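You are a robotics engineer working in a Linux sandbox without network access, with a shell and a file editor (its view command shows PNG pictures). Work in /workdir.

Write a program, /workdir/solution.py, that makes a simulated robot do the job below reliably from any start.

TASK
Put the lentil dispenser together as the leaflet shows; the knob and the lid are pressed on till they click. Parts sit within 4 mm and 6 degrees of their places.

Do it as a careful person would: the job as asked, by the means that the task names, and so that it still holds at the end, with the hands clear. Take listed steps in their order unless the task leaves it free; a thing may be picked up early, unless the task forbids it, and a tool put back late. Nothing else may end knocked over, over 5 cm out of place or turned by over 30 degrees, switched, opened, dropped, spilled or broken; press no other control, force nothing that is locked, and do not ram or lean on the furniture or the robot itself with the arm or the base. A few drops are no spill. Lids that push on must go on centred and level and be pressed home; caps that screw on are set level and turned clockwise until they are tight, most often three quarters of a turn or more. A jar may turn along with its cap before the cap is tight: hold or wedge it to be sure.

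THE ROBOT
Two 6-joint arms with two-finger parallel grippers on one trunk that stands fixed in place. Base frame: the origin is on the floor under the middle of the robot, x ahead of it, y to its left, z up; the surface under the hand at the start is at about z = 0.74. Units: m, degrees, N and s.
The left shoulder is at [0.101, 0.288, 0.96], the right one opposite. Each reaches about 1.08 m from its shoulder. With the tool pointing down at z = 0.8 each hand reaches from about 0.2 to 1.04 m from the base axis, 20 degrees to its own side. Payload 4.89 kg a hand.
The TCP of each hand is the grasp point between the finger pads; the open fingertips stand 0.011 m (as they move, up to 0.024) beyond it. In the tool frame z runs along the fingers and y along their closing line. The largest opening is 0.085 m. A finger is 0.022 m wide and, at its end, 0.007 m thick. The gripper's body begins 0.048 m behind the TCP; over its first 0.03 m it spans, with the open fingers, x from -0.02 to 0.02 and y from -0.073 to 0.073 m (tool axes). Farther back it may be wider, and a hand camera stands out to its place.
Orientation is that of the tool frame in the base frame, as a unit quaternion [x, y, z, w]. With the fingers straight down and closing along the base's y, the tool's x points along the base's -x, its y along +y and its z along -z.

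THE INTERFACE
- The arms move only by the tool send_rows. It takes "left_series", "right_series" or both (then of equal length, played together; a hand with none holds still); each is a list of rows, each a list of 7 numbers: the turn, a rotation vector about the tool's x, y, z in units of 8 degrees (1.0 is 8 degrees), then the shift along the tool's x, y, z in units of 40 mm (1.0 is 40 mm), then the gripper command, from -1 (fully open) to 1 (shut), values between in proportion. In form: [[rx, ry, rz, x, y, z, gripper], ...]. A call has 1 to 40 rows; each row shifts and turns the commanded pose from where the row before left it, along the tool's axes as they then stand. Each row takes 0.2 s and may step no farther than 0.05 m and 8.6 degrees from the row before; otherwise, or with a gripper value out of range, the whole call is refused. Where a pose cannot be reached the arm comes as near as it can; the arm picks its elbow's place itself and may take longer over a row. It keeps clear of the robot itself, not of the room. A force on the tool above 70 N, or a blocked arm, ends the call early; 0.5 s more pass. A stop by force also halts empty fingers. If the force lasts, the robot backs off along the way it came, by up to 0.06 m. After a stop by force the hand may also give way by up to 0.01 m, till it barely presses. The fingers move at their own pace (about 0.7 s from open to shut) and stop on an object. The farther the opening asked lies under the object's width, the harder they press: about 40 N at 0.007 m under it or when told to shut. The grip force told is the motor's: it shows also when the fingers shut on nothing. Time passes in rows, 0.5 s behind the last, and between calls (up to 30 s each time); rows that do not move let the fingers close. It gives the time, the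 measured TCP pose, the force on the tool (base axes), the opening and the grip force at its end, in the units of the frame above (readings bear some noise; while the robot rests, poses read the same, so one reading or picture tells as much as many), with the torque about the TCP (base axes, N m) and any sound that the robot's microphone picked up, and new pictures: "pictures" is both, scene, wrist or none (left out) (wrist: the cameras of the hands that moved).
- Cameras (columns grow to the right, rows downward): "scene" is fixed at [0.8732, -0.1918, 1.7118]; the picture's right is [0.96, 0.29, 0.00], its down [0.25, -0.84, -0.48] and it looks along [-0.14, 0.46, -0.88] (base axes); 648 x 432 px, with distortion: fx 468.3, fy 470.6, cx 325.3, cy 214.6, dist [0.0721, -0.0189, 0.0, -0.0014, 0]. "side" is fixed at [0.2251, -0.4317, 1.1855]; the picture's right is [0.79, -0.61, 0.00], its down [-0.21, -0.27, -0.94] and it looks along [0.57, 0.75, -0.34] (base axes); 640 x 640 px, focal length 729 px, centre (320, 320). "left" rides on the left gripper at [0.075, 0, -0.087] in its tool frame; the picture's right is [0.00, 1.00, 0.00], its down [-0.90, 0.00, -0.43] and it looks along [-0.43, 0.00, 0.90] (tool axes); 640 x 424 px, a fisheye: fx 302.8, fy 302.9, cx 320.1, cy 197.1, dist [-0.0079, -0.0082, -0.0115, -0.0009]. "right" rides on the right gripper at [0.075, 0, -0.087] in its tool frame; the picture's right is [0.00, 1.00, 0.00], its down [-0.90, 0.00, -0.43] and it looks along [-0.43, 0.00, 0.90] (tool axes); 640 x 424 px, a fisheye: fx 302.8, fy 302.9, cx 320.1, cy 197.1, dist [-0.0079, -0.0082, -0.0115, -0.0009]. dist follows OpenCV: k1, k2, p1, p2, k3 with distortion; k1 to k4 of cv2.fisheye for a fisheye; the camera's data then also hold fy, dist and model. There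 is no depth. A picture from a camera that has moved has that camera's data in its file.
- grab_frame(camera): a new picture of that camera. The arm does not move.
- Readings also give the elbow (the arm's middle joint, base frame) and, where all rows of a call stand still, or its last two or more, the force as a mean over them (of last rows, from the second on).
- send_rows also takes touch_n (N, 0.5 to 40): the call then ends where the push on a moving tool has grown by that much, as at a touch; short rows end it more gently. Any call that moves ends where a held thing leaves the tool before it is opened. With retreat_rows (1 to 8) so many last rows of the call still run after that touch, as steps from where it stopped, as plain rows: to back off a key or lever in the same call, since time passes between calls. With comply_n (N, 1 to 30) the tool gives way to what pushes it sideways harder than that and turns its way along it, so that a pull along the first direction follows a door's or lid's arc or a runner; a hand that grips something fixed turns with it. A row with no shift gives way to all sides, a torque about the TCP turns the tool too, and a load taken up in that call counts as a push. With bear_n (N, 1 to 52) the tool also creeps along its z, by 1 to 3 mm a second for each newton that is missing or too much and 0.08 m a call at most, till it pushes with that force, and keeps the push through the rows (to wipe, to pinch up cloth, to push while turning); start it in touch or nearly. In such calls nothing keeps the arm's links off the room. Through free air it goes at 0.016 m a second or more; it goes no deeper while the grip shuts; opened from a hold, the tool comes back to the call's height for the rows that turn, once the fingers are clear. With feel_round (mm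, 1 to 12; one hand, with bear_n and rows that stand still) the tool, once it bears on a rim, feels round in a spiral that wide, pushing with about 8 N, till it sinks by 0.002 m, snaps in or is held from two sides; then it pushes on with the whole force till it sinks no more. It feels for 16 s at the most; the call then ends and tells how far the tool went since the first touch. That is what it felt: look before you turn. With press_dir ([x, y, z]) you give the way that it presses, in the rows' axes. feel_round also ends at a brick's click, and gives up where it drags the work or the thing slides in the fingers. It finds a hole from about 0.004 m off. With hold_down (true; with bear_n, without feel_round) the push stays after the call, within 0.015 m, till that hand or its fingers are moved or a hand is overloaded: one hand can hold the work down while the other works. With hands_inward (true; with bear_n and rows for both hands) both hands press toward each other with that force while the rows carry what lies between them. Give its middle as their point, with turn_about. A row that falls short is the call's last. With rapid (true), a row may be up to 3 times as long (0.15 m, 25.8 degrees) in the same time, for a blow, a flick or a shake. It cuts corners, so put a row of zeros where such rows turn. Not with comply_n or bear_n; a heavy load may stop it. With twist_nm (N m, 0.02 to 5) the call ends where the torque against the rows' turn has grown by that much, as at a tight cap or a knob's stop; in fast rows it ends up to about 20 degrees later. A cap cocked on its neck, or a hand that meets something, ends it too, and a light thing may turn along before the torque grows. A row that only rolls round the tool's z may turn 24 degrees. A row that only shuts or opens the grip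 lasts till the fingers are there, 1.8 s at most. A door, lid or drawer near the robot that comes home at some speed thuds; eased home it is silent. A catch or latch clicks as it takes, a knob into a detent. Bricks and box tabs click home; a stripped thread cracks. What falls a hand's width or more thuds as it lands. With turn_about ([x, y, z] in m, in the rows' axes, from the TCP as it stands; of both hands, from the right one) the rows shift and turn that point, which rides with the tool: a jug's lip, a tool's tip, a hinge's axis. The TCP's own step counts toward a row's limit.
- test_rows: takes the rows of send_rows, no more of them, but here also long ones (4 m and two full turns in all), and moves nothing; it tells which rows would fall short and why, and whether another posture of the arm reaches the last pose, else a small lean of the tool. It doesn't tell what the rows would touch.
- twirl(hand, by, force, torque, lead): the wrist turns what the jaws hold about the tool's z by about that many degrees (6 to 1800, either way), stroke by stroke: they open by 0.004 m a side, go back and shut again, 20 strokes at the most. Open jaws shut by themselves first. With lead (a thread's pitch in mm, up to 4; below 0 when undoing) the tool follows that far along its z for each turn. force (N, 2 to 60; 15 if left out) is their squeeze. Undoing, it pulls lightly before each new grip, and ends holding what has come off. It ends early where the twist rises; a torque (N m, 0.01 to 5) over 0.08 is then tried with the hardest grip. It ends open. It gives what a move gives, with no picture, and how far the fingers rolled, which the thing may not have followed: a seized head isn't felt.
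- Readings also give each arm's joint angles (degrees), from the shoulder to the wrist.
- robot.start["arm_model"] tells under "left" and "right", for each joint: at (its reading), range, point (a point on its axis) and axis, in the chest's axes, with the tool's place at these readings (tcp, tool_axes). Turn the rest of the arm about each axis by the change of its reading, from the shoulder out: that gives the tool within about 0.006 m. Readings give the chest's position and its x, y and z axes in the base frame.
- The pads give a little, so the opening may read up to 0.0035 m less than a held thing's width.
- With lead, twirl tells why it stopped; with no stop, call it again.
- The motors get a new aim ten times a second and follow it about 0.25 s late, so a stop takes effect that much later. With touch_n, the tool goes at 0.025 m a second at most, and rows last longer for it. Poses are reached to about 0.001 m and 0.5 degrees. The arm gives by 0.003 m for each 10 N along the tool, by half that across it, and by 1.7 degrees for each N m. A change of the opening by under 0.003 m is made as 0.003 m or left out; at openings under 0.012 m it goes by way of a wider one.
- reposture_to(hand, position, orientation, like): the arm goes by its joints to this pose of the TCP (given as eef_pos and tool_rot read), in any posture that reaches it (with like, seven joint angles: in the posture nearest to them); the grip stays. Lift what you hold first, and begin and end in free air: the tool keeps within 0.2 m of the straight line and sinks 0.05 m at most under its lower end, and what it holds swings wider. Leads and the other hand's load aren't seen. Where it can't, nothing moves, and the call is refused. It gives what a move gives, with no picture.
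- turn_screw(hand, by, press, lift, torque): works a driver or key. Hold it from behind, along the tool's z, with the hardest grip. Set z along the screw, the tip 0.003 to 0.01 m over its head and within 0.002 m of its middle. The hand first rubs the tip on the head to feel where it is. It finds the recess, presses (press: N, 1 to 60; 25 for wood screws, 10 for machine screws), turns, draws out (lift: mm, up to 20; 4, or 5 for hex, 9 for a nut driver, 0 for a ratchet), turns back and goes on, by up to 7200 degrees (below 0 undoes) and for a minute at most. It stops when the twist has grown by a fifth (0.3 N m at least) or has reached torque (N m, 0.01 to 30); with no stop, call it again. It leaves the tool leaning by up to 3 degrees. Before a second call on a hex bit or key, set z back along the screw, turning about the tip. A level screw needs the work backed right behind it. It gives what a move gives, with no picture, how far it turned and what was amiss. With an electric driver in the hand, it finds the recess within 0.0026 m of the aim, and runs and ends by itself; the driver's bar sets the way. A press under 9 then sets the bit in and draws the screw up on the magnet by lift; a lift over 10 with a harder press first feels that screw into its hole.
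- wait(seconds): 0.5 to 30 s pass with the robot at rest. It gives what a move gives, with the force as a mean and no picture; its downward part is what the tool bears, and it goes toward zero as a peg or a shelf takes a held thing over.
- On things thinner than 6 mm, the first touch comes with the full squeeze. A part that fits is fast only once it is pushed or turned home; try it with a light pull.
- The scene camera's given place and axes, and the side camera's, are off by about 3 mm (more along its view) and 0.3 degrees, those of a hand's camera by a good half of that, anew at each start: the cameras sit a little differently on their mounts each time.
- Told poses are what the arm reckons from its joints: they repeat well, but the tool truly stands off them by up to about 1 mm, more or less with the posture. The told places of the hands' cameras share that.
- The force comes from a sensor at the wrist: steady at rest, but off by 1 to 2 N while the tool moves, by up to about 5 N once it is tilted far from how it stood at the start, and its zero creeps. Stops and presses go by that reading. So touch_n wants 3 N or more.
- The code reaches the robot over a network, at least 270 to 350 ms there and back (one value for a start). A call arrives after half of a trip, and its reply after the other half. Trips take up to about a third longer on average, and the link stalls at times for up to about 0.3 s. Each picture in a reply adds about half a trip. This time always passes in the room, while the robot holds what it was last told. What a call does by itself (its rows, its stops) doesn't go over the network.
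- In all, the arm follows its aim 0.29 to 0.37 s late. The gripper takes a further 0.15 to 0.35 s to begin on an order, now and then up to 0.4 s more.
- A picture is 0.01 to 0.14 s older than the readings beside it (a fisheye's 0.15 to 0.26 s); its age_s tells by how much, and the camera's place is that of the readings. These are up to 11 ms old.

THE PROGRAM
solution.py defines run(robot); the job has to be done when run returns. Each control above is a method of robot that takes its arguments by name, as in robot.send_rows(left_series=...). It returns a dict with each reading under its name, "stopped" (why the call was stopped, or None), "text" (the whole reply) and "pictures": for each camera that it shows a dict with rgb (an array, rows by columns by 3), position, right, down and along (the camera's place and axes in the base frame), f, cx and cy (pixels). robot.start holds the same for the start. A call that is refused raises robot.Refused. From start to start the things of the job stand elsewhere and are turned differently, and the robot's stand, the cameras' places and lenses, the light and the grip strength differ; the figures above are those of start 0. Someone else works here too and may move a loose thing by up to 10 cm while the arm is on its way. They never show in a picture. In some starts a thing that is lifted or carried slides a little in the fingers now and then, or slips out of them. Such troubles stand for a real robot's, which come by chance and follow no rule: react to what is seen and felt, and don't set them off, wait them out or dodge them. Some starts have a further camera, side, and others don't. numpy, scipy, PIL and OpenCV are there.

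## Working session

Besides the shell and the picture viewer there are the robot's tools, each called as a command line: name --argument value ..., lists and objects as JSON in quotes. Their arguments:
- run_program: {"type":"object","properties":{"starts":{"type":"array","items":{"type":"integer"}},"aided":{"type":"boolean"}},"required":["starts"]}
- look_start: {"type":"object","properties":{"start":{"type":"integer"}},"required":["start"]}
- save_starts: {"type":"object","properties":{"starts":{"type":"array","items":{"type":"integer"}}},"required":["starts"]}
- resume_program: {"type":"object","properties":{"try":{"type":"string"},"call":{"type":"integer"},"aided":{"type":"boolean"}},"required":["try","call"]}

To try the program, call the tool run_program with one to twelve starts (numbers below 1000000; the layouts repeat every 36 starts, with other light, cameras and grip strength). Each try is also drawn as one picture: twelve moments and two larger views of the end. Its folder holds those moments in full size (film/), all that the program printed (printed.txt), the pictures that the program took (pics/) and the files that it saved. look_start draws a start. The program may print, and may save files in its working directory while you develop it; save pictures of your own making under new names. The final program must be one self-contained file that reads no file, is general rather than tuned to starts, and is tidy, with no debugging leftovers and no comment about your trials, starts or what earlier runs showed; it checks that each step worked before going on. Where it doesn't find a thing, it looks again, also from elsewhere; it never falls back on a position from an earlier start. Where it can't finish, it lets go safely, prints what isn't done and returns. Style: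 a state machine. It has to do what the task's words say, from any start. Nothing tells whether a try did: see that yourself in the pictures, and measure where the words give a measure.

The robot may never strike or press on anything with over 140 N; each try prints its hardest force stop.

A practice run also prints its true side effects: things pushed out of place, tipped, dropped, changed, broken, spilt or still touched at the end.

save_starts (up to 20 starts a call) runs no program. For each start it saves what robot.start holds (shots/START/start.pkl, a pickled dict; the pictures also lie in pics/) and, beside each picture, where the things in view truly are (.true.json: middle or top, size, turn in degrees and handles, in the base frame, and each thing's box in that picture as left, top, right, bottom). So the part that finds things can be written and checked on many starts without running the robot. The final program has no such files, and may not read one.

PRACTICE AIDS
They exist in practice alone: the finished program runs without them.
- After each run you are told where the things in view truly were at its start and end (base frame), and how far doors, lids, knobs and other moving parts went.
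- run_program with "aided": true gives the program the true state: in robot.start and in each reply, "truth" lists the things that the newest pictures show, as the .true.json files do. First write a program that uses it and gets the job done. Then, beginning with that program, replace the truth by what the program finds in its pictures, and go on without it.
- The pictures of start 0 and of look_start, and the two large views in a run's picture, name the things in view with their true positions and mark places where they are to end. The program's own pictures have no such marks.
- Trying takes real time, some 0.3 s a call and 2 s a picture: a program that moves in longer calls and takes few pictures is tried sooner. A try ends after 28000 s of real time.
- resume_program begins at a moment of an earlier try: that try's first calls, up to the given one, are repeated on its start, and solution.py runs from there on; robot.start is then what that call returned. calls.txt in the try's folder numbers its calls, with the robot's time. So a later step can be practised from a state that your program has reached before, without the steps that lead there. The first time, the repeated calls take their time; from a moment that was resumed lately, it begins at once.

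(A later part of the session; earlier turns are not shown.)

```bash
cd /workdir; ls; wc -l src/*.py; cat build.sh
```

```text
__pycache__
build.sh
dev
pics
runs
shots
solution.py
src
start0
tmp
tools_dump.py
   102 src/a_base.py
   399 src/b_shapes.py
   169 src/c_arm.py
   384 src/d_vision.py
   350 src/e_world.py
   350 src/f_plan.py
   588 src/g_job.py
  2342 total
#!/bin/bash
# usage: build.sh [extra dev file appended]
cd /workdir; cat src/*.py > tmp/prog.py; cat tmp/prog.py "$@" > solution.py; python3 -m py_compile solution.py && wc -l solution.py
```

```bash
cd /workdir; cat src/g_job.py
```

```text
# ------------------------------------------------------------ the state machine

SURVEY = (('right', -0.29, -30), ('right', -0.29, 20), ('right', -0.29, 75), ('left', -0.12, -75), ('left', -0.05, -10),
          ('left', 0.03, 70), ('left', 0.3, 70), ('left', 0.3, 0), ('left', 0.28, -70))    # hand, y on the board, yaw
NUDGES = ((0, 0), (0, 0), (1, 0), (-1, 0), (0, 1), (0, -1), (1.5, 1.5), (-1.5, -1.5), (1.5, -1.5), (-1.5, 1.5))
SEARCHES, SETBACKS = 6, 8       # for each part, before the job is given up
GIVE, GIVE_ACROSS = 0.45 * MM, 0.15 * MM        # how far an arm gives for each newton


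class GiveUp(Exception):
    pass


class Job:
    """Each state is a method that does one step, checks it, and returns the next state."""

    def __init__(self, robot):
        self.robot = robot
        self.left, self.right = Arm(robot, 'left'), Arm(robot, 'right')
        self.world = self.planner = self.move = None
        self.in_hand = None         # the held part's pose in the tool frame
        self.as_grasped = None      # the same when the fingers had just closed
        self.weight = 0.0
        self.stand = None           # foot's pose and sway as the left arm knows them, while it holds the housing
        self.anchor = None          # that hand's pose when it took hold
        self.inspected = True       # whether the dispenser need not be looked over
        self.misses = 0             # of the seat, with the present grasp
        self.searches, self.setbacks = Counter(), Counter()

    def run(self):
        state = self.locate_board
        while state:
            try:
                state = state()
            except Exception as trouble:        # whatever it is, the hands have to end empty and clear
                state = self.after(trouble, state)

    def after(self, trouble, state):
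        print(f'{state.__name__}: {trouble}')
        name = self.move.name if self.move else 'search'
        self.setbacks[name] += 1
        if isinstance(trouble, Blocked) and state in (self.approach, self.grasp, self.carry, self.aim, self.insert):
            self.arm.mishaps.append((self.move.pick if self.in_hand is None else self.move.put).tool)
        if state in (self.carry, self.aim, self.insert, self.press_knob) and self.world.foot.seated:
            self.inspected = False
        if state in (self.push_wheel, self.finish):
            return self.stand_up if state == self.push_wheel else self.report
        if isinstance(trouble, GiveUp) or self.setbacks[name] > SETBACKS:
            return self.finish
        return self.recover

    @property
    def arm(self):
        return self.move.arm

    @property
    def part(self):
        return self.world.parts[self.move.name]

    @property
    def seat(self):
        """The seat that the present move goes to, if it goes to one."""
        return SEATS.get(self.move.name) if self.move.final else None

    def other(self, arm):
        return self.right if arm is self.left else self.left

    # ---- moving and looking

    def obstacles(self, arm):
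        """What an arm has to keep clear of, the other hand included."""
        other = self.other(arm)
        held = [self.part] if self.in_hand is not None else []
        return self.world.obstacles(held) + hand_blocks(other.tool, other.gap)

    def travel(self, arm, goal):
        obstacles = self.obstacles(arm)
        if self.in_hand is not None and arm is self.arm:
            load, step = apply(self.in_hand, self.part.shape.points), 0.03
            legs = (route(arm, arm.aim, goal, arm.gap, obstacles, load, SLIDE)
                    or route(arm, arm.aim, goal, arm.gap, obstacles, load))
        else:
            legs, step = route(arm, arm.aim, goal, max(arm.gap, arm.opening), obstacles), 0.04
        if legs is None:
            raise Blocked(f'the {arm.side} hand has no clear way')
        arm.follow([T for start, end, laps in legs for T in glide(start, end, step, laps)] + [goal])
        if distance(arm.tool, goal) > 0.04:
            raise Blocked(f'the {arm.side} hand did not get where it was sent')
        if distance(arm.tool, goal) > 4 * MM:
            arm.reach(goal)

    def park(self, arm):
        if distance(arm.tool, arm.rest) > 0.02:
            self.travel(arm, arm.rest)

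    def look(self, arm):
        view, other = arm.look(), self.other(arm)
        view.hands.append((gripper_at(other.gap).mesh, other.tool))
        return view

    def tour(self, stops):
        """Pictures of each (arm, target, reach, yaw) that can be got at."""
        views = []
        for arm, target, reach, yaw in stops:
            self.park(self.other(arm))
            goal = viewpoint(arm, target, reach, yaw, self.obstacles(arm))
            if goal is not None:
                arm.opening = OPEN
                self.travel(arm, goal)
                views.append(self.look(arm))
        return views

    def survey_stops(self, x=0.02, stretch=1.0, more_yaw=0):
        return [(getattr(self, side), apply(self.world.board.pose, (x, stretch * y, 0)), 0.31, yaw + more_yaw)
                for side, y, yaw in SURVEY]

    def stops_round(self, target, reach, yaws):
        arm = self.left if self.world.board.pose[1, 3] - target[1] < 0.2 else self.right
        return [(arm, target, reach, heading(target - arm.base) + yaw) for yaw in yaws]

    def end_views(self):
        """Pictures of the dispenser from both its ends, where a lean shows plainly."""
        foot = self.world.foot.pose
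        return self.tour([(self.left, apply(foot, 0.1 * Z), 0.25, heading(foot[:3, 0]) + more) for more in (0, 180)])

    def measure_dispenser(self, *views):
        if not (views and self.world.measure_dispenser(views, 2 if views[0].arm is self.left else 4)):
            self.inspected = False
            raise Trouble('the dispenser is not seen as it stood')

    def measure_in_hand(self, view):
        """Fits the held part as it was grasped, and as it would lie had it slid or drooped in the fingers."""
        part, tool = self.part, view.tool
        pads, held = tool @ shift(z=tip_reach(self.arm.gap) - 8 * MM), tool @ self.as_grasped
        closing = tool[:3, 1]
        downs = [unit(closing * closing[2] - Z)] + [tool[:3, 2]] * (angle_between(tool[:3, 2], -Z) > 20)
        lever = np.cross(part.at(held).centre - pads[:3, 3], -Z) @ closing
        droops = np.sign(lever) * np.array((5, 10, 18) if abs(lever) > 10 * MM else ())
        shifted = [tool @ self.in_hand, *(moved(held, down * mm * MM) for down, mm in product(downs, (4, 8, 13))),
                   *(pads @ turn(Y, droop) @ inverse(pads) @ held for droop in droops)]
        tilt, odds = (0.2, 0.15) if part.name == 'knob' else (1.5, 0.06)    # seen end on, the knob tells little
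        tight, wide = spread(1, 0.3, 1.5, 0.5, tilt, 1), spread(3, 0.3, 8, 0.5, 5 * tilt, 1.5)
        trials = [(held, tight, 6, 0), *((T, tight, 6, odds) for T in shifted), (held, wide, 60, odds + 0.11),
                  (moved(held, downs[0] * 10 * MM), spread(4, 0.3, 10, 0.5, 15, 1.5), 60, odds + 0.2)]
        fits = [(Fit([part.at(T)], slop, [view], frame=pads).settle(tries), odds) for T, slop, tries, odds in trials]
        fit = max(fits, key=lambda trial: trial[0].score() - trial[1])[0]
        if fit.score() > LIKELY:
            self.in_hand = inverse(tool) @ fit.pose
        part.pose = tool @ self.in_hand

    def goal_tool(self):
        """The tool's pose with the held part at its goal."""
        move = self.move
        goal = self.world.seat(self.part) if self.seat else move.goal
        return goal @ move.put.turn @ inverse(move.pick.turn) @ inverse(self.in_hand)

    def way_in(self):
        """The direction in which the held part goes to its goal, and how far it has to go from where it waits."""
        seat = self.seat
        if not seat:
            return -Z, 0.025
        return self.world.parts[seat.carrier].pose[:3, :3] @ seat.way, seat.travel * MM + HOVER

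    # ---- states: finding the parts

    def locate_board(self):
        arms = {'left': self.left, 'right': self.right}
        views = [View(picture, arms.get(camera)) for camera, picture in self.robot.start['pictures'].items()]
        for yaw in (0, -40, 40, None):
            board, contrast = find_board(views)
            if contrast > 0.05:
                self.world = World(board)
                self.planner = Planner(self.world, self.left, self.right)
                return self.survey
            for arm in arms.values() if yaw is not None else ():
                arm.follow(glide(arm.aim, tool_pose(arm.rest[:3, 3] + 0.12 * Z, yaw, 15)))
                views.append(arm.look())
        raise GiveUp('the board with the parts is not found')

    def survey(self):
        views = self.tour(self.survey_stops())
        for arm in (self.left, self.right):
            aim_camera(arm, [view for view in views if view.arm is arm][:3])
        scene = View(self.robot.start['pictures']['scene'])
        self.world.measure_furniture(scene, [view for view in views if view.arm is self.left])
        chart = Chart(views, self.world.board.pose)
        self.world.mark_cloth(chart)
        self.world.find(chart)
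        return self.choose

    def search(self):
        """Looks for a missing part, first round where it was last seen, then all over from ever other sides."""
        world = self.world
        part = min(world.missing(), key=lambda part: self.searches[part.name])
        self.searches[part.name] += 1
        count = self.searches[part.name]
        if count == 1 and part.name in world.last_seen:
            stops = self.stops_round(np.r_[world.last_seen[part.name].centre[:2], BOARD_Z], 0.3, (-70, 0, 70))
        else:
            stops = self.survey_stops(*((0.08, 1.3, 30) if count % 2 else (-0.03, 1.1, -25)))
        world.find(Chart(self.tour(stops), world.board.pose))
        if world.foot.pose is not None and world.parts['tray'].seated and not world.foot.seated:
            world.foot.pose, world.foot.seated = nearest_like(world.foot, world.last_seen['foot'].pose), True
            world.arrange()
        return self.choose

    def confirm(self):
        """Looks closely, from two sides, at a part whose find is in doubt."""
        part = next(part for part in self.world.known() if part.doubtful)
        self.world.confirm(part, self.tour(self.stops_round(part.centre, 0.21, (-45, 45))))
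        return self.choose

    def inspect(self):
        """Looks whether the dispenser still stands as it was built, and whether a lost part has landed on it."""
        world = self.world
        views = self.end_views()
        self.inspected = True
        if not world.measure_dispenser(views, 6):
            world.lose(world.foot)
            return self.choose
        world.look_over(views)
        due = world.due()
        if due in world.missing() and due.name != 'knob':
            world.look_at_seat(due, views)
        return self.choose

    def choose(self):
        world = self.world
        due = world.due()
        if not self.inspected:
            return self.inspect
        if due is None:
            return self.finish if world.stands_straight() else self.hold_handle
        if any(part.doubtful for part in world.known()):
            return self.confirm
        if any(self.searches[part.name] < SEARCHES for part in world.missing()):
            return self.search
        if due.pose is None:
            raise GiveUp(f'the {due.name} is not found')
        self.move, self.misses = self.planner.next_move(due), 0
        if self.move is None:
            for part in world.known():
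                if part is due or not (part.seated or is_upright(part)):
                    world.refute(part)
            raise Trouble(f'no way is seen to bring the {due.name} to its place')
        return self.approach if self.move.grasp else self.view_foot

    def view_foot(self):
        self.tour([(self.left, self.part.centre, 0.22, 0)])
        return self.check

    # ---- states: taking a part

    def pick_tool(self):
        return self.part.pose @ self.move.pick.turn @ self.move.grasp.tool

    def close_in(self, arm, tool, part):
        arm.reach(tool @ shift(z=-0.045))
        if arm.feel(tool[:3, 2] * 0.045, touch_n=6) and distance(arm.tool, tool) > 3 * MM:
            raise Blocked(f'the hand met something on its way to the {part.name}')

    def clasp(self, arm, width, part):
        arm.set_gap(0)
        if not -4.5 * MM < arm.gap - width < 2.5 * MM:
            raise Blocked(f'the fingers did not close squarely on the {part.name}')

    def approach(self):
        """Goes to where the hand looks at the part, and measures it anew."""
        arm, part = self.arm, self.part
        self.park(self.other(arm))
        arm.opening = self.move.pick.opening
        self.travel(arm, self.pick_tool() @ shift(z=-BACK_OFF))
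        views, others = [self.look(arm)], self.world.covers([part])
        fit = likeliest([fit_resting(twin, views, others, 3.5, 48) for twin in doubles(part)])
        if fit.score() < LIKELY:
            self.world.refute(part)
            raise Trouble(f'the {part.name} is no longer where it was')
        self.searches[part.name] = 0
        off, turned = misfit(part, fit.pose)
        part.pose = fit.pose
        if off > 8 * MM or turned > 10:
            raise Trouble(f'the {part.name} lies otherwise than it seemed')
        return self.grasp

    def grasp(self):
        arm, part, grasp = self.arm, self.part, self.move.grasp
        self.close_in(arm, self.pick_tool(), part)
        view = self.look(arm)
        fit = fit_resting(part, [view], self.world.covers([part]), 1.0, 4)
        if fit.score() < FAINT:
            self.world.lose(part)
            raise Trouble(f'the {part.name} is not between the fingers')
        part.pose = fit.pose
        unloaded = arm.steady_force()
        try:
            self.clasp(arm, grasp.width, part)
        except Blocked:
            self.world.refute(part)
            raise
        grip = inverse(arm.tool) @ self.pick_tool()
        square = pose(grip[:3, 3] * (1, 0, 1)) @ align(grip[:3, 1], Y) @ pose(rotation=grip[:3, :3])
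        self.in_hand = self.as_grasped = square @ inverse(self.move.pick.turn @ grasp.tool)
        arm.follow(glide(arm.aim, moved(arm.aim, 0.03 * Z), 0.015), free=False)
        self.weight = max(0.0, float((unloaded - arm.steady_force())[2]))
        return self.hold_housing if self.seat is SEATS['knob'] else self.carry

    def hold_housing(self):
        """The left hand takes hold of the housing, to bear the push on the knob."""
        self.take_hold(BY_HOUSING)
        self.stand, self.anchor = (self.world.foot.pose, self.world.sway), self.left.tool
        return self.carry

    def take_hold(self, steadying):
        left, part = self.left, self.world.parts[steadying.name]
        left.opening = steadying.opening
        self.travel(left, steadying.tool(left, part.pose) @ shift(z=-BACK_OFF))
        self.measure_dispenser(self.look(left))
        self.close_in(left, steadying.tool(left, part.pose), part)
        self.clasp(left, steadying.width, part)

    # ---- states: putting it in

    def carry(self):
        way, length = self.way_in()
        self.travel(self.arm, moved(self.goal_tool(), -way * length))
        return self.aim

    def aim(self):
        """Measures the part in the hand and its seat in one picture, until the hand stands before the seat."""
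        arm = self.arm
        for _ in range(4):
            view = self.look(arm)
            if abs(arm.gap - self.move.grasp.width) > 6 * MM:
                raise Trouble('the fingers have closed further')
            self.measure_in_hand(view)
            if self.seat:
                self.measure_dispenser(view)
            way, length = self.way_in()
            waiting = moved(self.goal_tool(), -way * length)
            if distance(arm.tool, waiting) < 2.5 * MM and angle(arm.tool, waiting) < 2:
                return self.insert
            lowest_tool = self.goal_tool() if self.move.final else waiting
            if clearance(arm, lowest_tool, arm.gap, self.obstacles(arm)) < -MM or arm.posture(lowest_tool).slack[0] < 0:
                break
            arm.reach(waiting)
        raise Trouble(f'the {self.move.name} cannot be put in as it lies in the hand')

    def across(self, way):
        """The two directions at right angles to a way in, as columns."""
        return (align(-Z, way) @ turn(Z, heading(self.world.foot.pose[:3, 0]) if way[2] < -0.9 else 0))[:3, :2]

    def insert(self):
        """Brings the part on until it bears; the lid is then straightened with the head and pressed home."""
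        arm, move, seat = self.arm, self.move, self.seat
        way, length = self.way_in()
        goal = moved(self.goal_tool(), self.across(way) @ NUDGES[self.misses] * 1.5 * MM if seat else 0)
        arm.reach(moved(goal, -way * length))
        zero, arm.clicked = arm.steady_force(), False
        arm.feel(way * (length + (4 if seat else 20) * MM), touch_n=4)
        lid, short = seat is SEATS['lid'], (goal - arm.tool)[:3, 3] @ way
        if not lid or short > seat.leeway * MM:
            short = self.press(goal, way, zero, firmly=False)
        if lid and short < seat.leeway * MM:
            motion = self.sway_to(STRAIGHT, sink=1.5 * MM)
            goal, way = motion @ goal, motion[:3, :3] @ way
            short = self.press(goal, way, zero, firmly=True)
        low, high = (-6, seat.leeway if self.misses or self.stand else 3) if seat else (-30, 6 if move.final else 18)
        if arm.clicked or not lid and low < short / MM < high:
            return self.release
        print(f'the {move.name} stopped {short / MM:.1f} mm short')
        self.misses += 1
        arm.follow(glide(arm.aim, moved(goal, -way * length), 0.01))
        if self.stand:
            self.left.reach(self.anchor)
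        if self.misses >= (len(NUDGES) if seat else 2) or seat and short / MM > seat.travel + 3.5:
            raise Blocked(f'the {move.name} does not go in')
        return self.aim

    def press(self, goal, way, zero, firmly):
        """Pushes on in small steps, giving way sideways, and lets up again; tells how far short of the goal it got.

        A part that catches on the rim is rocked to each side. While the left hand holds the housing, it pushes back.
        """
        arm, seat, holder = self.arm, self.seat, self.stand and self.left
        strokes = [np.multiply(nudge, (3.5 if holder else 2.5) * MM) for nudge in NUDGES[2:6] if seat]
        for _ in range(50):
            load = zero - arm.force
            push = load @ way - (0 if holder else self.weight)
            drift = (holder.tool - self.anchor)[:3, 3] @ way if holder else 0.0
            short = (goal[:3, 3] - arm.tool[:3, 3]) @ way + drift
            if firmly and short < seat.leeway * MM:
                enough = 60
            else:
                enough = 3 if not seat or short < 1.5 * MM else 14 if short < (seat.travel - 2) * MM else 7
                if strokes and push > 7 and short > 3 * MM:
                    aside = moved(arm.aim, self.across(way) @ strokes.pop(0))
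                    arm.follow([aside, aside, arm.aim, arm.aim], free=False)
                    continue
            if push > enough or arm.clicked or short < -8 * MM:
                break
            step = np.clip(min(enough - push + 3, 6) * GIVE, MM, 3 * MM)
            yielding = np.clip(-(load - way * (load @ way)) * 0.7 * GIVE_ACROSS, -MM, MM)
            ways = {arm: [moved(arm.aim, way * (step / 2 if holder else step) + yielding)] * 2}
            if holder:
                ways[holder] = [moved(holder.aim, -way * (0.6 * drift + step / 2 * (push > 3)))] * 2
            send(ways, free=False)
        if arm.clicked:
            arm.follow([moved(arm.aim, way * 1.5 * MM)], free=False)
        eased = {arm: arm.tool, holder: self.anchor} if holder else {arm: arm.tool}
        send({hand: between(hand.aim, T, (0.3, 0.7, 1)) for hand, T in eased.items()}, free=False)
        return short

    def sway_to(self, lean, sink=0.0):
        """Leads the dispenser's head, which the left hand holds, into this lean; gives the motion that this takes."""
        world, left = self.world, self.left
        motion = world.foot.pose @ leaning(*lean) @ inverse(world.foot.pose @ world.sway)
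        left.follow([*line(left.aim, moved(motion @ left.aim, -sink * Z), 3 * MM, 1.5)], free=False)
        world.set_lean(lean)
        return motion

    def release(self):
        arm, part = self.arm, self.part
        part.pose, self.in_hand, part.seated = arm.tool @ self.in_hand, None, arm.clicked
        if part.seated and part.name == 'lid':
            return self.push_wheel
        self.let_go(arm, self.move.put.opening)
        return self.press_knob if self.stand else self.check_seat if self.seat else self.check

    def touch_knob(self, touch_n):
        """Puts the right hand's shut fingertips on the knob; gives a push's goal, its way and the force's zero."""
        right, housing = self.right, self.world.parts['housing'].pose
        goal, way = housing @ TIPS_ON_KNOB, housing[:3, 1]
        right.set_gap(0)
        self.travel(right, moved(goal, -way * 0.022))
        zero = right.steady_force()
        right.feel(way * 0.03, touch_n)
        return goal, way, zero

    def leave_knob(self):
        right = self.right
        right.follow(glide(right.aim, moved(right.aim, -0.025 * self.world.foot.pose[:3, 1]), 0.01))
        self.park(right)

    def press_knob(self):
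        """Presses the knob, which sits loose on the axle, home with the fingertips: between the pads it would slide."""
        right, knob = self.right, self.part
        if not knob.seated:
            short = self.press(*self.touch_knob(4), firmly=True)
            knob.seated = right.clicked or abs(short) < 2 * MM
        self.leave_knob()
        if not knob.seated:
            self.world.lose(knob)
            raise Trouble('the knob did not click')
        self.free_housing()
        return self.check_seat

    def let_go(self, arm, opening):
        arm.set_gap(opening)
        arm.follow([*glide(arm.aim, arm.aim @ shift(z=-BACK_OFF), 0.02), arm.aim @ shift(z=-BACK_OFF)])

    def free_housing(self):
        """Lets go of the housing; with the knob on, the head would fall forward, so it is first lowered that way."""
        world = self.world
        world.foot.pose, world.sway, self.stand = *self.stand, None
        world.arrange()
        self.left.feel(-3 * MM * Z, touch_n=5)
        if world.parts['knob'].seated:
            self.sway_to(np.multiply(SLUMPED, 0.9))
            world.set_lean(SLUMPED)
        self.let_go(self.left, OPEN)

    def check(self):
        """Looks at a part that was put down, or at the foot where it is to stay."""
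        world, move, part = self.world, self.move, self.part
        view = self.look(self.arm)
        part.pose = part.pose if move.grasp is None else nearest_like(part.at(move.goal), part.pose)
        fit = fit_resting(part, [view], world.covers([part]), 3.5, 48)
        part.pose = fit.pose
        if fit.score() < LIKELY:
            world.lose(part)
            raise Trouble(f'the {part.name} is not seen where it should be')
        if part is world.foot:
            part.pose, part.seated = self.planner.facing(part.pose), move.final
        return self.choose

    def check_seat(self):
        """Looks whether a part is in its place, if need be from other sides."""
        world, part = self.world, self.part
        for look in (lambda: [self.look(self.left)], self.end_views):
            views = look()
            self.measure_dispenser(*views)
            if part.seated or world.seen_seated(part, views):
                print(f'the {part.name} is in its place')
                return self.choose
        raise Trouble(f'the {part.name} is not seen in its place')

    # ---- states: standing it straight

    def hold_handle(self):
        """Takes the dispenser by the lid again when it has not stayed straight."""
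        self.setbacks['lean'] += 1
        if self.setbacks['lean'] > SETBACKS:
            raise GiveUp('the dispenser does not stay straight')
        self.take_hold(BY_HANDLE)
        self.sway_to(STRAIGHT, sink=MM)
        return self.push_wheel

    def push_wheel(self):
        """Leans the head back and pushes wheel and knob to their rear stop, so that they weigh less to the front."""
        self.measure_dispenser(self.look(self.left))
        self.sway_to((3.5, 5), sink=MM)
        self.touch_knob(5)
        return self.stand_up

    def stand_up(self):
        """The head falls forward at a jolt, so a finger lowers it gently from the backward lean."""
        left = self.left
        self.leave_knob()
        self.sway_to((2, 2))
        for more in (4, 9):
            left.set_gap(BY_HANDLE.width + more * MM)
        left.follow(line(left.aim, moved(left.aim, -8 * MM * self.world.foot.pose[:3, 1]), 0.3 * MM), free=False)
        self.world.set_lean(STRAIGHT)
        self.inspected = False
        self.let_go(left, BY_HANDLE.opening)
        return self.choose

    # ---- states: when something went wrong, and the end

    def recover(self):
        """Empties the hands and brings them into free air."""
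        for arm in (self.left, self.right):
            arm.steady_force()
        if self.in_hand is not None and abs(self.arm.gap - self.move.grasp.width) > 6 * MM:
            self.part.pose, self.in_hand = self.arm.tool @ self.in_hand, None
            self.world.lose(self.part)
        if self.stand is not None:
            self.free_housing()
        if self.in_hand is not None:
            return self.set_aside
        for arm in (self.left, self.right) if self.world else ():
            if arm.opening == 0 or clearance(arm, arm.tool, arm.gap, self.obstacles(arm)) < 0.02:
                self.let_go(arm, max(arm.opening, arm.gap + 0.01 * (arm.opening == 0)))
        return self.choose if self.world and self.world.known() else self.survey if self.world else self.locate_board

    def set_aside(self):
        """Finds a free spot for the part as it lies in the hand, so that it can be taken anew."""
        arm, part, move = self.arm, self.part, self.move
        self.park(self.other(arm))
        obstacles = self.obstacles(arm)
        for lift, up in product((0, 12 * MM), part.shape.ups):
            for spot, like in product(self.planner.free_spots(part, up, obstacles), part.shape.turns):
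                tool = moved(spot.pose @ like @ inverse(self.in_hand), lift * Z)
                slack = arm.posture([tool, tool @ shift(z=-BACK_OFF)]).slack.min()
                if (angle_between(tool[:3, 2], -Z) < 62 and slack > 0.01
                        and clearance(arm, tool, move.pick.opening, obstacles) > 1.5 * MM):
                    put = Hold(0.0, like @ move.pick.turn, tool, move.pick.opening)
                    self.move, self.misses = Move(arm, part.name, move.grasp, move.pick, put, spot.pose, 0.0), 0
                    return self.carry
        raise GiveUp(f'there is no room to put the {part.name} down')

    def finish(self):
        """Lets go of whatever is still held, on what lies beneath, and takes the hands away."""
        if self.stand is not None:
            self.free_housing()
        if self.in_hand is not None:
            arm = self.arm
            arm.feel(Z * (TABLE_Z - arm.tool[2, 3]), touch_n=4 + self.weight)
            self.part.pose, self.in_hand = arm.tool @ self.in_hand, None
            self.let_go(arm, self.move.pick.opening)
        for arm in (self.left, self.right) if self.world else ():
            self.park(arm)
        return self.report

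    def report(self):
        left_out = [name for name in SEATS if not (self.world and self.world.parts[name].seated)]
        if left_out:
            print(f'Not done: the {", the ".join(left_out)}.')
        elif not (self.inspected and self.world.foot.seated and self.world.stands_straight()):
            print('Not done: all parts are on, but the dispenser is not seen standing straight.')
        else:
            print('The dispenser is put together.')


def run(robot):
    Job(robot).run()
```

```bash
cd /workdir; cat src/e_world.py
```

```text
# ------------------------------------------------------ the room and its things

SURE, LIKELY, FAINT = 0.5, 0.36, 0.27        # scores of a fit
SNUG, LOOSE = spread(1.5, 1.5, 1, 1, 1, 2), spread(4, 4, 4, 5, 5, 5)


def lowest(thing):
    corners = apply(thing.pose, thing.shape.mesh.corners)
    return corners[corners[:, 2].argmin()]


def top_side(thing):
    """The direction, in the base frame, of that side of a part which comes nearest to lying up."""
    ups = (thing.pose @ thing.shape.turns)[:, :3, :3] @ unit(np.array(thing.shape.ups)).T
    return max(np.moveaxis(ups, 1, 2).reshape(-1, 3), key=lambda up: up[2])


def lies_flat(thing):
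    return angle_between(top_side(thing), Z) < 1


def is_upright(thing):
    """Whether a part rests about as it usually does."""
    return bool(((thing.pose @ thing.shape.turns)[:, 2, :3] @ thing.shape.ups[0]).max() > 0.7)


def tipped(thing, tilt, level):
    """The thing turned about its middle and set down on this level."""
    thing = thing.at(pose(thing.centre) @ tilt @ pose(-thing.centre) @ thing.pose)
    return thing.at(moved(thing.pose, Z * (level - lowest(thing)[2])))


def fit_resting(thing, views, others, doubt=3.0, tries=8):
    """Fits a part that lies flat on something or leans from its lowest point; doubt is in mm."""
    if lies_flat(thing):
        return Fit([thing], spread(doubt, doubt, 0.7, 0.05, 0.05, doubt), views, others).settle(tries)
    return Fit([thing], spread(doubt, doubt, 1, 3, 3, doubt), views, others, pose(lowest(thing))).settle(2 * tries)


def nearest_like(thing, target):
    """Of the poses in which a part looks the same, the one that is nearest to the target."""
    return min(thing.pose @ thing.shape.turns, key=lambda T: angle(T, target))


def misfit(thing, target):
    """How far a part is from a pose, in m and degrees; a round part may be turned about its axis."""
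    T, centre = nearest_like(thing, target), thing.shape.mesh.centre
    round_part = thing.name in ('cup', 'wheel', 'knob')
    return (float(norm(apply(T, centre) - apply(target, centre))),
            angle_between(T[:3, 2], target[:3, 2]) if round_part else angle(T, target))


def doubles(thing):
    """The thing, and the same in the poses that it could be mistaken in."""
    twins = [thing.at(thing.pose @ T) for T in thing.shape.doubles]
    if lies_flat(thing):
        twins = [tipped(twin, align(top_side(twin), Z), lowest(thing)[2]) for twin in twins]
    return [thing, *twins]


def bore_votes(fit):
    """The knob's ends differ only by the black bore in one: the views that bear its pose out, less the others."""
    votes = 0
    for view, (level, outward) in product(fit.views, ((0, -1), (20, 1))):
        eye = apply(inverse(fit.pose), view.camera[:3, 3])
        if outward * unit(eye - level * MM * Z)[2] > 0.6:
            rings = np.array(circles((1, level), (2.5, level), (8, level), (10, level))) * MM
            grey = view.sample(view.project(apply(fit.pose, rings))).mean(-1)
            votes += 1 if (grey[:2].mean() < 0.42 * np.median(grey[2:])) == (outward < 0) else -1
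    return votes


def likeliest(fits):
    """Of the fits of a thing's doubles; the first has the benefit of the doubt."""
    knob = fits[0].things[0].name == 'knob'
    return max(fits, key=lambda fit: fit.evidence() + 5 * (fit is fits[0]) + (40 * bore_votes(fit) if knob else 0))


class World:
    def __init__(self, board):
        self.board = Thing('board', BOARD, board)
        self.leaflet = Thing('leaflet', LEAFLET, board @ shift(0.17, 0, TABLE_Z - BOARD_Z))
        self.parts = {name: Thing(name, SHAPES[name.split()[-1]]) for name in ('foot', *SEATS)}
        self.leaflet_doubt = 0.06
        self.cloths = Blocks([], [])
        self.lean = STRAIGHT
        self.sway = np.eye(4)       # just how the head stands off upright, in the foot's frame
        self.last_seen = {}
        self.mirages = []           # finds that a closer look did not bear out

    @property
    def foot(self):
        return self.parts['foot']

    def known(self, without=()):
        return [thing for thing in self.parts.values() if thing.pose is not None and thing not in without]

    def due(self):
        """The part whose turn it is."""
        return next((thing for thing in self.parts.values() if not thing.seated), None)

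    def missing(self):
        return [thing for thing in self.parts.values() if thing.pose is None and not thing.seated]

    def dispenser(self):
        return [thing for thing in self.known() if thing.seated]

    def seat(self, thing):
        return self.parts[SEATS[thing.name].carrier].pose @ SEATS[thing.name].place

    def upright(self, thing):
        """A part's pose in the dispenser when that stands straight."""
        seat = SEATS.get(thing.name)
        return self.upright(self.parts[seat.carrier]) @ seat.place if seat else thing.pose

    def swayed(self, thing, sway):
        """A part's pose in the dispenser when the head stands off upright by this motion."""
        T = self.upright(thing)
        if thing.name in HEAD:
            return self.foot.pose @ sway @ inverse(self.foot.pose) @ T
        return T @ align(Z, apply(sway, 98 * MM * Z) - 14 * MM * Z) if thing.shape is SHAPES['post'] else T

    def arrange(self):
        """Brings the seated parts in line with the foot's pose and the sway."""
        for part in self.parts.values():
            if part.seated:
                part.pose = self.swayed(part, self.sway)

    def set_lean(self, lean):
        self.lean, self.sway = lean, leaning(*lean)
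        self.arrange()

    def stands_straight(self):
        return norm(apply(self.sway, 0.23 * Z) - 0.23 * Z) < 4 * MM and angle(self.sway, np.eye(4)) < 2.5

    def measure_dispenser(self, views, doubt):
        """Fits the seated parts to the views, for each way that they may lean; tells whether they are seen.

        doubt is in mm. Once the knob weighs on the head, that and the foot are also fitted each by itself.
        """
        top_heavy = self.parts['knob'].seated
        parts = [part for part in self.dispenser() if part.name not in IDLERS]
        base, head = parts[:3], [part for part in parts if part.name in HEAD]
        leans = [self.lean] + [lean for lean in LEANS if head and lean != self.lean]
        slop = spread(doubt, doubt, doubt / 2, 0.1, 0.1, doubt / 2)
        fits = [Fit([part.at(self.swayed(part, leaning(*lean))) for part in parts], slop, views, self.covers(parts))
                for lean in leans]
        scores = [fit.settle(int(4 * doubt)).score() for fit in fits]
        best = int(np.argmax([scores[0] + (0.05 if top_heavy else 0.1), *scores[1:]]))
        if scores[best] < FAINT:
            return False
        self.foot.pose = fits[best].pose
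        self.set_lean(leans[best])
        if top_heavy:
            hinge = self.foot.pose @ self.sway @ shift(z=98 * MM)
            slop = spread(1, 1.5, 0.5, 0.2 if self.lean == SLUMPED else 1.5, 0.3, 0.7)
            bridge = Fit(head, slop, views, self.covers(head), hinge).settle(12).pose
            slop = spread(0.3, 1.5, 0.3, 0.05, 0.05, 0.3)
            self.foot.pose = Fit(base, slop, views, self.covers(base), self.foot.pose).settle(8).pose
            self.sway = inverse(self.foot.pose) @ bridge @ inverse(SEATS['bridge'].place)
            self.arrange()
        return True

    def seen_seated(self, thing, views):
        """Whether the views show a part in its seat; if not, it gets the pose near there that they show, or is lost."""
        seat, others = self.seat(thing), self.covers([thing])
        fit = Fit([thing.at(seat)], SNUG, views, others).settle(8)
        if fit.score() < SURE:
            loose = Fit([thing.at(seat)], LOOSE, views, others).settle(24)
            fit = loose if loose.score() > max(SURE, fit.score() + 0.15) else fit
        off, turned = misfit(thing.at(fit.pose), seat)
        thing.seated = fit.score() > FAINT and (thing.name == 'lid' or off < 3.2 * MM and turned < 5)
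        thing.pose = seat if thing.seated else fit.pose
        if not thing.seated and fit.score() < LIKELY:
            self.lose(thing)
        return thing.seated

    def look_over(self, views):
        """Checks the seated parts from the top down; a part of the head that is in place vouches for all under it."""
        for part in reversed(self.dispenser()[1:]):
            if part.name not in IDLERS and self.seen_seated(part, views) and part.name in HEAD:
                break
        for part in self.dispenser()[1:]:
            if not self.parts[SEATS[part.name].carrier].seated:
                self.lose(part)

    def look_at_seat(self, thing, views):
        """Looks whether a missing part has fallen into its seat, or onto the seat's rim."""
        seat, travel = self.seat(thing), SEATS[thing.name].travel * MM
        snug = Fit([thing.at(seat)], SNUG, views, self.covers()).settle(8)
        starts = (thing.at(moved(seat, Z * share * travel)) for share in (0.3, 0.7, 1))
        raised = max((Fit([start], 1.5 * LOOSE, views, self.covers()).settle(40) for start in starts), key=Fit.score)
        fallen_in = snug.score() > max(0.45, raised.score() - 0.25)
        off, turned = misfit(thing.at(snug.pose), seat)
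        if fallen_in and thing.name != 'lid' and off < 3.2 * MM and turned < 5:
            thing.pose, thing.seated = seat, True
        elif fallen_in or raised.score() > 0.6:
            thing.pose, thing.doubtful = (snug if fallen_in else raised).pose, True

    def lose(self, thing):
        """Notes that a part is not where it was thought to be; what sits on the foot goes with it."""
        self.last_seen[thing.name] = thing.at(thing.pose)
        for part in self.dispenser() if thing is self.foot else ():
            part.pose = None
        thing.pose, thing.seated = None, False

    def covers(self, without=()):
        return [self.board, *self.known(without)]

    def furniture(self):
        """The table and the board come first among its blocks."""
        table = block(600, 1500, -756, -16, x=120).at(self.board.pose)
        walls = (block(100, 2400, -756, 1000, x=400) + block(2000, 100, -756, 1000, y=690)).at(self.board.pose)
        leaflet = self.leaflet.blocks.grown((0, self.leaflet_doubt, 0, 0))
        return table + self.board.blocks + walls + leaflet + self.cloths

    def obstacles(self, without=()):
        return sum((thing.blocks for thing in self.known(without)), self.furniture())

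    def overhang(self, points):
        """How far each point lies beyond the board's edges, along x and along y."""
        return np.abs(apply(inverse(self.board.pose), points)[..., :2]) - BOARD_SIZE / 2

    def measure_furniture(self, scene, views):
        self.board.pose = Fit([self.board], spread(8, 8, 0.1, 0.01, 0.01, 0.5), views).settle(16).pose
        sheet = self.board.pose @ shift(0.175, 0, TABLE_Z - BOARD_Z)
        y, z = np.meshgrid(np.arange(-0.34, 0.34, 2 * MM), np.arange(0.03, 0.28, 2 * MM))
        pixels = scene.project(apply(sheet @ SHEET_LEAN, np.stack([0 * y, y, z], -1)))
        grey = np.log(scene.sample(pixels).mean(2) + scene.floor)
        paper = np.percentile(grey, 75, axis=0)
        printed = np.minimum((cv2.dilate(grey, np.ones((9, 9))) - grey > 0.3).mean(0), 0.15)
        sides = np.r_[-np.ones(6), np.ones(6), np.zeros(198), np.ones(6), -np.ones(6)]
        evidence = np.convolve(paper, sides, 'valid') + 0.2 * np.convolve(printed, np.ones(len(sides)), 'valid')
        middle = y[0, evidence.argmax() + len(sides) // 2]
        rough = Fit([self.leaflet.at(sheet @ shift(y=middle))], spread(5, 5, 2, 0.2, 1, 1), [scene]).settle(16)
        fine = Fit([self.leaflet.at(rough.pose)], spread(7, 14, 1, 0.1, 0.5, 0.5), views).settle(60)
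        best = max(rough, fine, key=Fit.score)
        if best.score() > LIKELY:
            self.leaflet.pose, self.leaflet_doubt = best.pose, 5 * MM

    def mark_cloth(self, chart):
        """Takes a large red-checked patch beside the board for a heap of cloth."""
        red = np.uint8(chart.level(6)[BINS + TONES.index('red')] > 0.03)
        patches = cv2.findContours(cv2.morphologyEx(red, cv2.MORPH_CLOSE, np.ones((15, 15))),
                                   cv2.RETR_EXTERNAL, cv2.CHAIN_APPROX_NONE)[0]
        for patch in patches:
            (x, y), (width, depth), yaw = cv2.minAreaRect(np.float32(patch[:, 0, ::-1]))
            place = shift(*(chart.corner + chart.CELL * np.array([x, y])), TABLE_Z) @ turn(Z, yaw)
            width, depth = width * chart.CELL / MM, depth * chart.CELL / MM
            if min(width, depth) > 60 and self.overhang(place[:3, 3])[1] > 0:
                self.cloths += block(width, depth, 0, 50, min(width, depth) / 3).at(place)

    def guesses(self, thing, chart, usual):
        """A part as the chart may show it: upright on the board if usual, else lying or leaning in any way."""
        shape, middle, half = thing.shape, self.board.pose[:2, 3], BOARD_SIZE / 2
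        rests, on_board = [shape.resting(up) for up in shape.ups], (middle - half - 0.02, middle + half + 0.02)
        if usual:
            poses = [T for _, T in chart.search(shape, rests[0], BOARD_Z, on_board)]
            return list(map(thing.at, poses + [self.board.pose @ T for T in HOLDERS if shape is SHAPES['post']]))
        fallen, propped = [], []
        for rest, level in product(rests, (TABLE_Z, TABLE_Z + 8 * MM, BOARD_Z, BOARD_Z + 14 * MM)):
            fallen += chart.search(shape, rest, level, (middle - half - 0.2, middle + half + 0.2))
        for out, lean in product((X, -X, Y, -Y), (20, 35)):
            edge, strip = middle + out[:2] * (half + 0.01), np.where(out[:2], 0.03, half + 0.03)
            tilt = turn(np.cross(Z, out), lean)
            fallen += chart.search(shape, rests[0], TABLE_Z, (edge - strip, edge + strip), tilt, 2)
        props = sum((other.blocks for other in self.known()), self.board.blocks[1:])
        for rest, axis, lean in product(rests, spins(8)[:, :3, 0], (16, 32)) if thing.name in self.last_seen else ():
            propped += [(score, T) for score, T in chart.search(shape, rest, BOARD_Z, on_board, turn(axis, lean), 2)
                        if props.room(apply(T, shape.points)) < 5 * MM]
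        return self.shortlist(thing, fallen, 24) + self.shortlist(thing, propped, 4)

    def shortlist(self, thing, found, count):
        """A part in the best of the poses found for it where there is room, with no more than five at one spot."""
        kept = []
        for _, T in sorted(found, key=lambda guess: -guess[0]):
            guess = thing.at(T)
            if sum(norm(guess.centre - other.centre) < 0.025 for other in kept) < 5 and self.vacant(guess):
                kept.append(guess)
        return kept[:count]

    def vacant(self, thing):
        """Whether no part that has been found, nor the leaflet, stands in a thing's place."""
        solids = sum((other.blocks for other in self.known()), self.leaflet.blocks)
        if thing.shape is SHAPES['post'] and (solids + self.board.blocks).room(thing.centre[None]) < 1.5 * MM:
            return False        # any straight edge looks like a post that is half sunk into it
        return (solids.room(apply(thing.pose, thing.shape.points)) > -4.5 * MM
                and solids.room(thing.blocks.frames[:, :3, 3]) > -2 * MM)

    def find(self, chart):
        """Looks for the missing parts, and takes the surest finds first."""
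        finds = []
        for usual, needed in ((True, SURE), (False, LIKELY)):
            for thing in self.missing():
                for guess in self.guesses(thing, chart, usual):
                    views = best_views(chart.views, guess.centre)
                    fit = likeliest([Fit([twin], LOOSE, views, self.covers()).settle() for twin in doubles(guess)])
                    finds.append((fit.score(), thing.at(fit.pose), views))
            for score, found, views in sorted(finds, key=lambda find: -find[0] - self.odds(find[1])):
                thing = self.parts[found.name]
                if score + min(0.0, self.odds(found)) > needed and thing.pose is None and self.vacant(found):
                    found.pose = self.rest(found, views).pose
                    if self.vacant(found):
                        thing.pose = found.pose
                        thing.doubtful = score < SURE or self.odds(thing) <= 0 or not lies_flat(thing)

    def odds(self, found):
        """What a find's score gains as it stands on the board as usual, and loses as it has been refuted there."""
        on_board = lowest(found)[2] < BOARD_Z + 7 * MM and self.overhang(found.centre).max() < 15 * MM
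        refuted = any(old.name == found.name and norm(old.centre - found.centre) < 0.02 for old in self.mirages)
        return 0.18 * (int(on_board and is_upright(found)) - refuted)

    def confirm(self, thing, views):
        """Keeps a doubtful find only if close views bear it out."""
        others = self.covers([thing])
        fit = likeliest([Fit([twin], LOOSE, views, others).settle(12) for twin in doubles(thing)])
        fit, thing.doubtful = self.rest(thing.at(fit.pose), views), False
        if fit.score() < LIKELY and views:
            self.refute(thing)
        elif views:
            thing.pose = fit.pose

    def refute(self, thing):
        self.mirages.append(thing.at(thing.pose))
        self.lose(thing)

    def rest(self, thing, views):
        """The fit of a part in the way of resting that suits both the views and what lies under it."""
        level, others = align(top_side(thing), Z), self.covers([self.parts[thing.name]])
        flat = tipped(thing, level, BOARD_Z)
        points = apply(flat.pose, thing.shape.points)
        base = points[points[:, 2] < points[:, 2].min() + 3 * MM]
        beyond = self.overhang(base)
        borne = np.float32(base[beyond.max(1) < MM, :2] / MM)
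        ways = []
        if len(borne) and cv2.pointPolygonTest(cv2.convexHull(borne), tuple(flat.centre[:2] / MM), True) > -3:
            ways.append(flat)
        if beyond.max(1).min() > -4 * MM:
            ways.append(tipped(thing, level, TABLE_Z))
        for axis in np.flatnonzero((beyond.max(0) > 0) & (beyond.min(0) < 0)):
            out = np.eye(3)[axis] * np.sign(flat.centre - self.board.pose[:3, 3])
            ways += [tipped(flat, turn(np.cross(Z, out), lean), TABLE_Z) for lean in (8, 18, 27, 36)]
        free = Fit([thing], LOOSE, views, others).settle(4)
        best = max((fit_resting(way, views, others) for way in ways), default=free,
                   key=lambda fit: fit.score() + 0.05 * lies_flat(fit.things[0]))
        seen = thing.at(free.pose)
        raised = lowest(seen)[2] > BOARD_Z + 7 * MM or angle_between(top_side(seen), Z) > 10
        return free if raised and free.score() > best.score() + 0.08 else best
```

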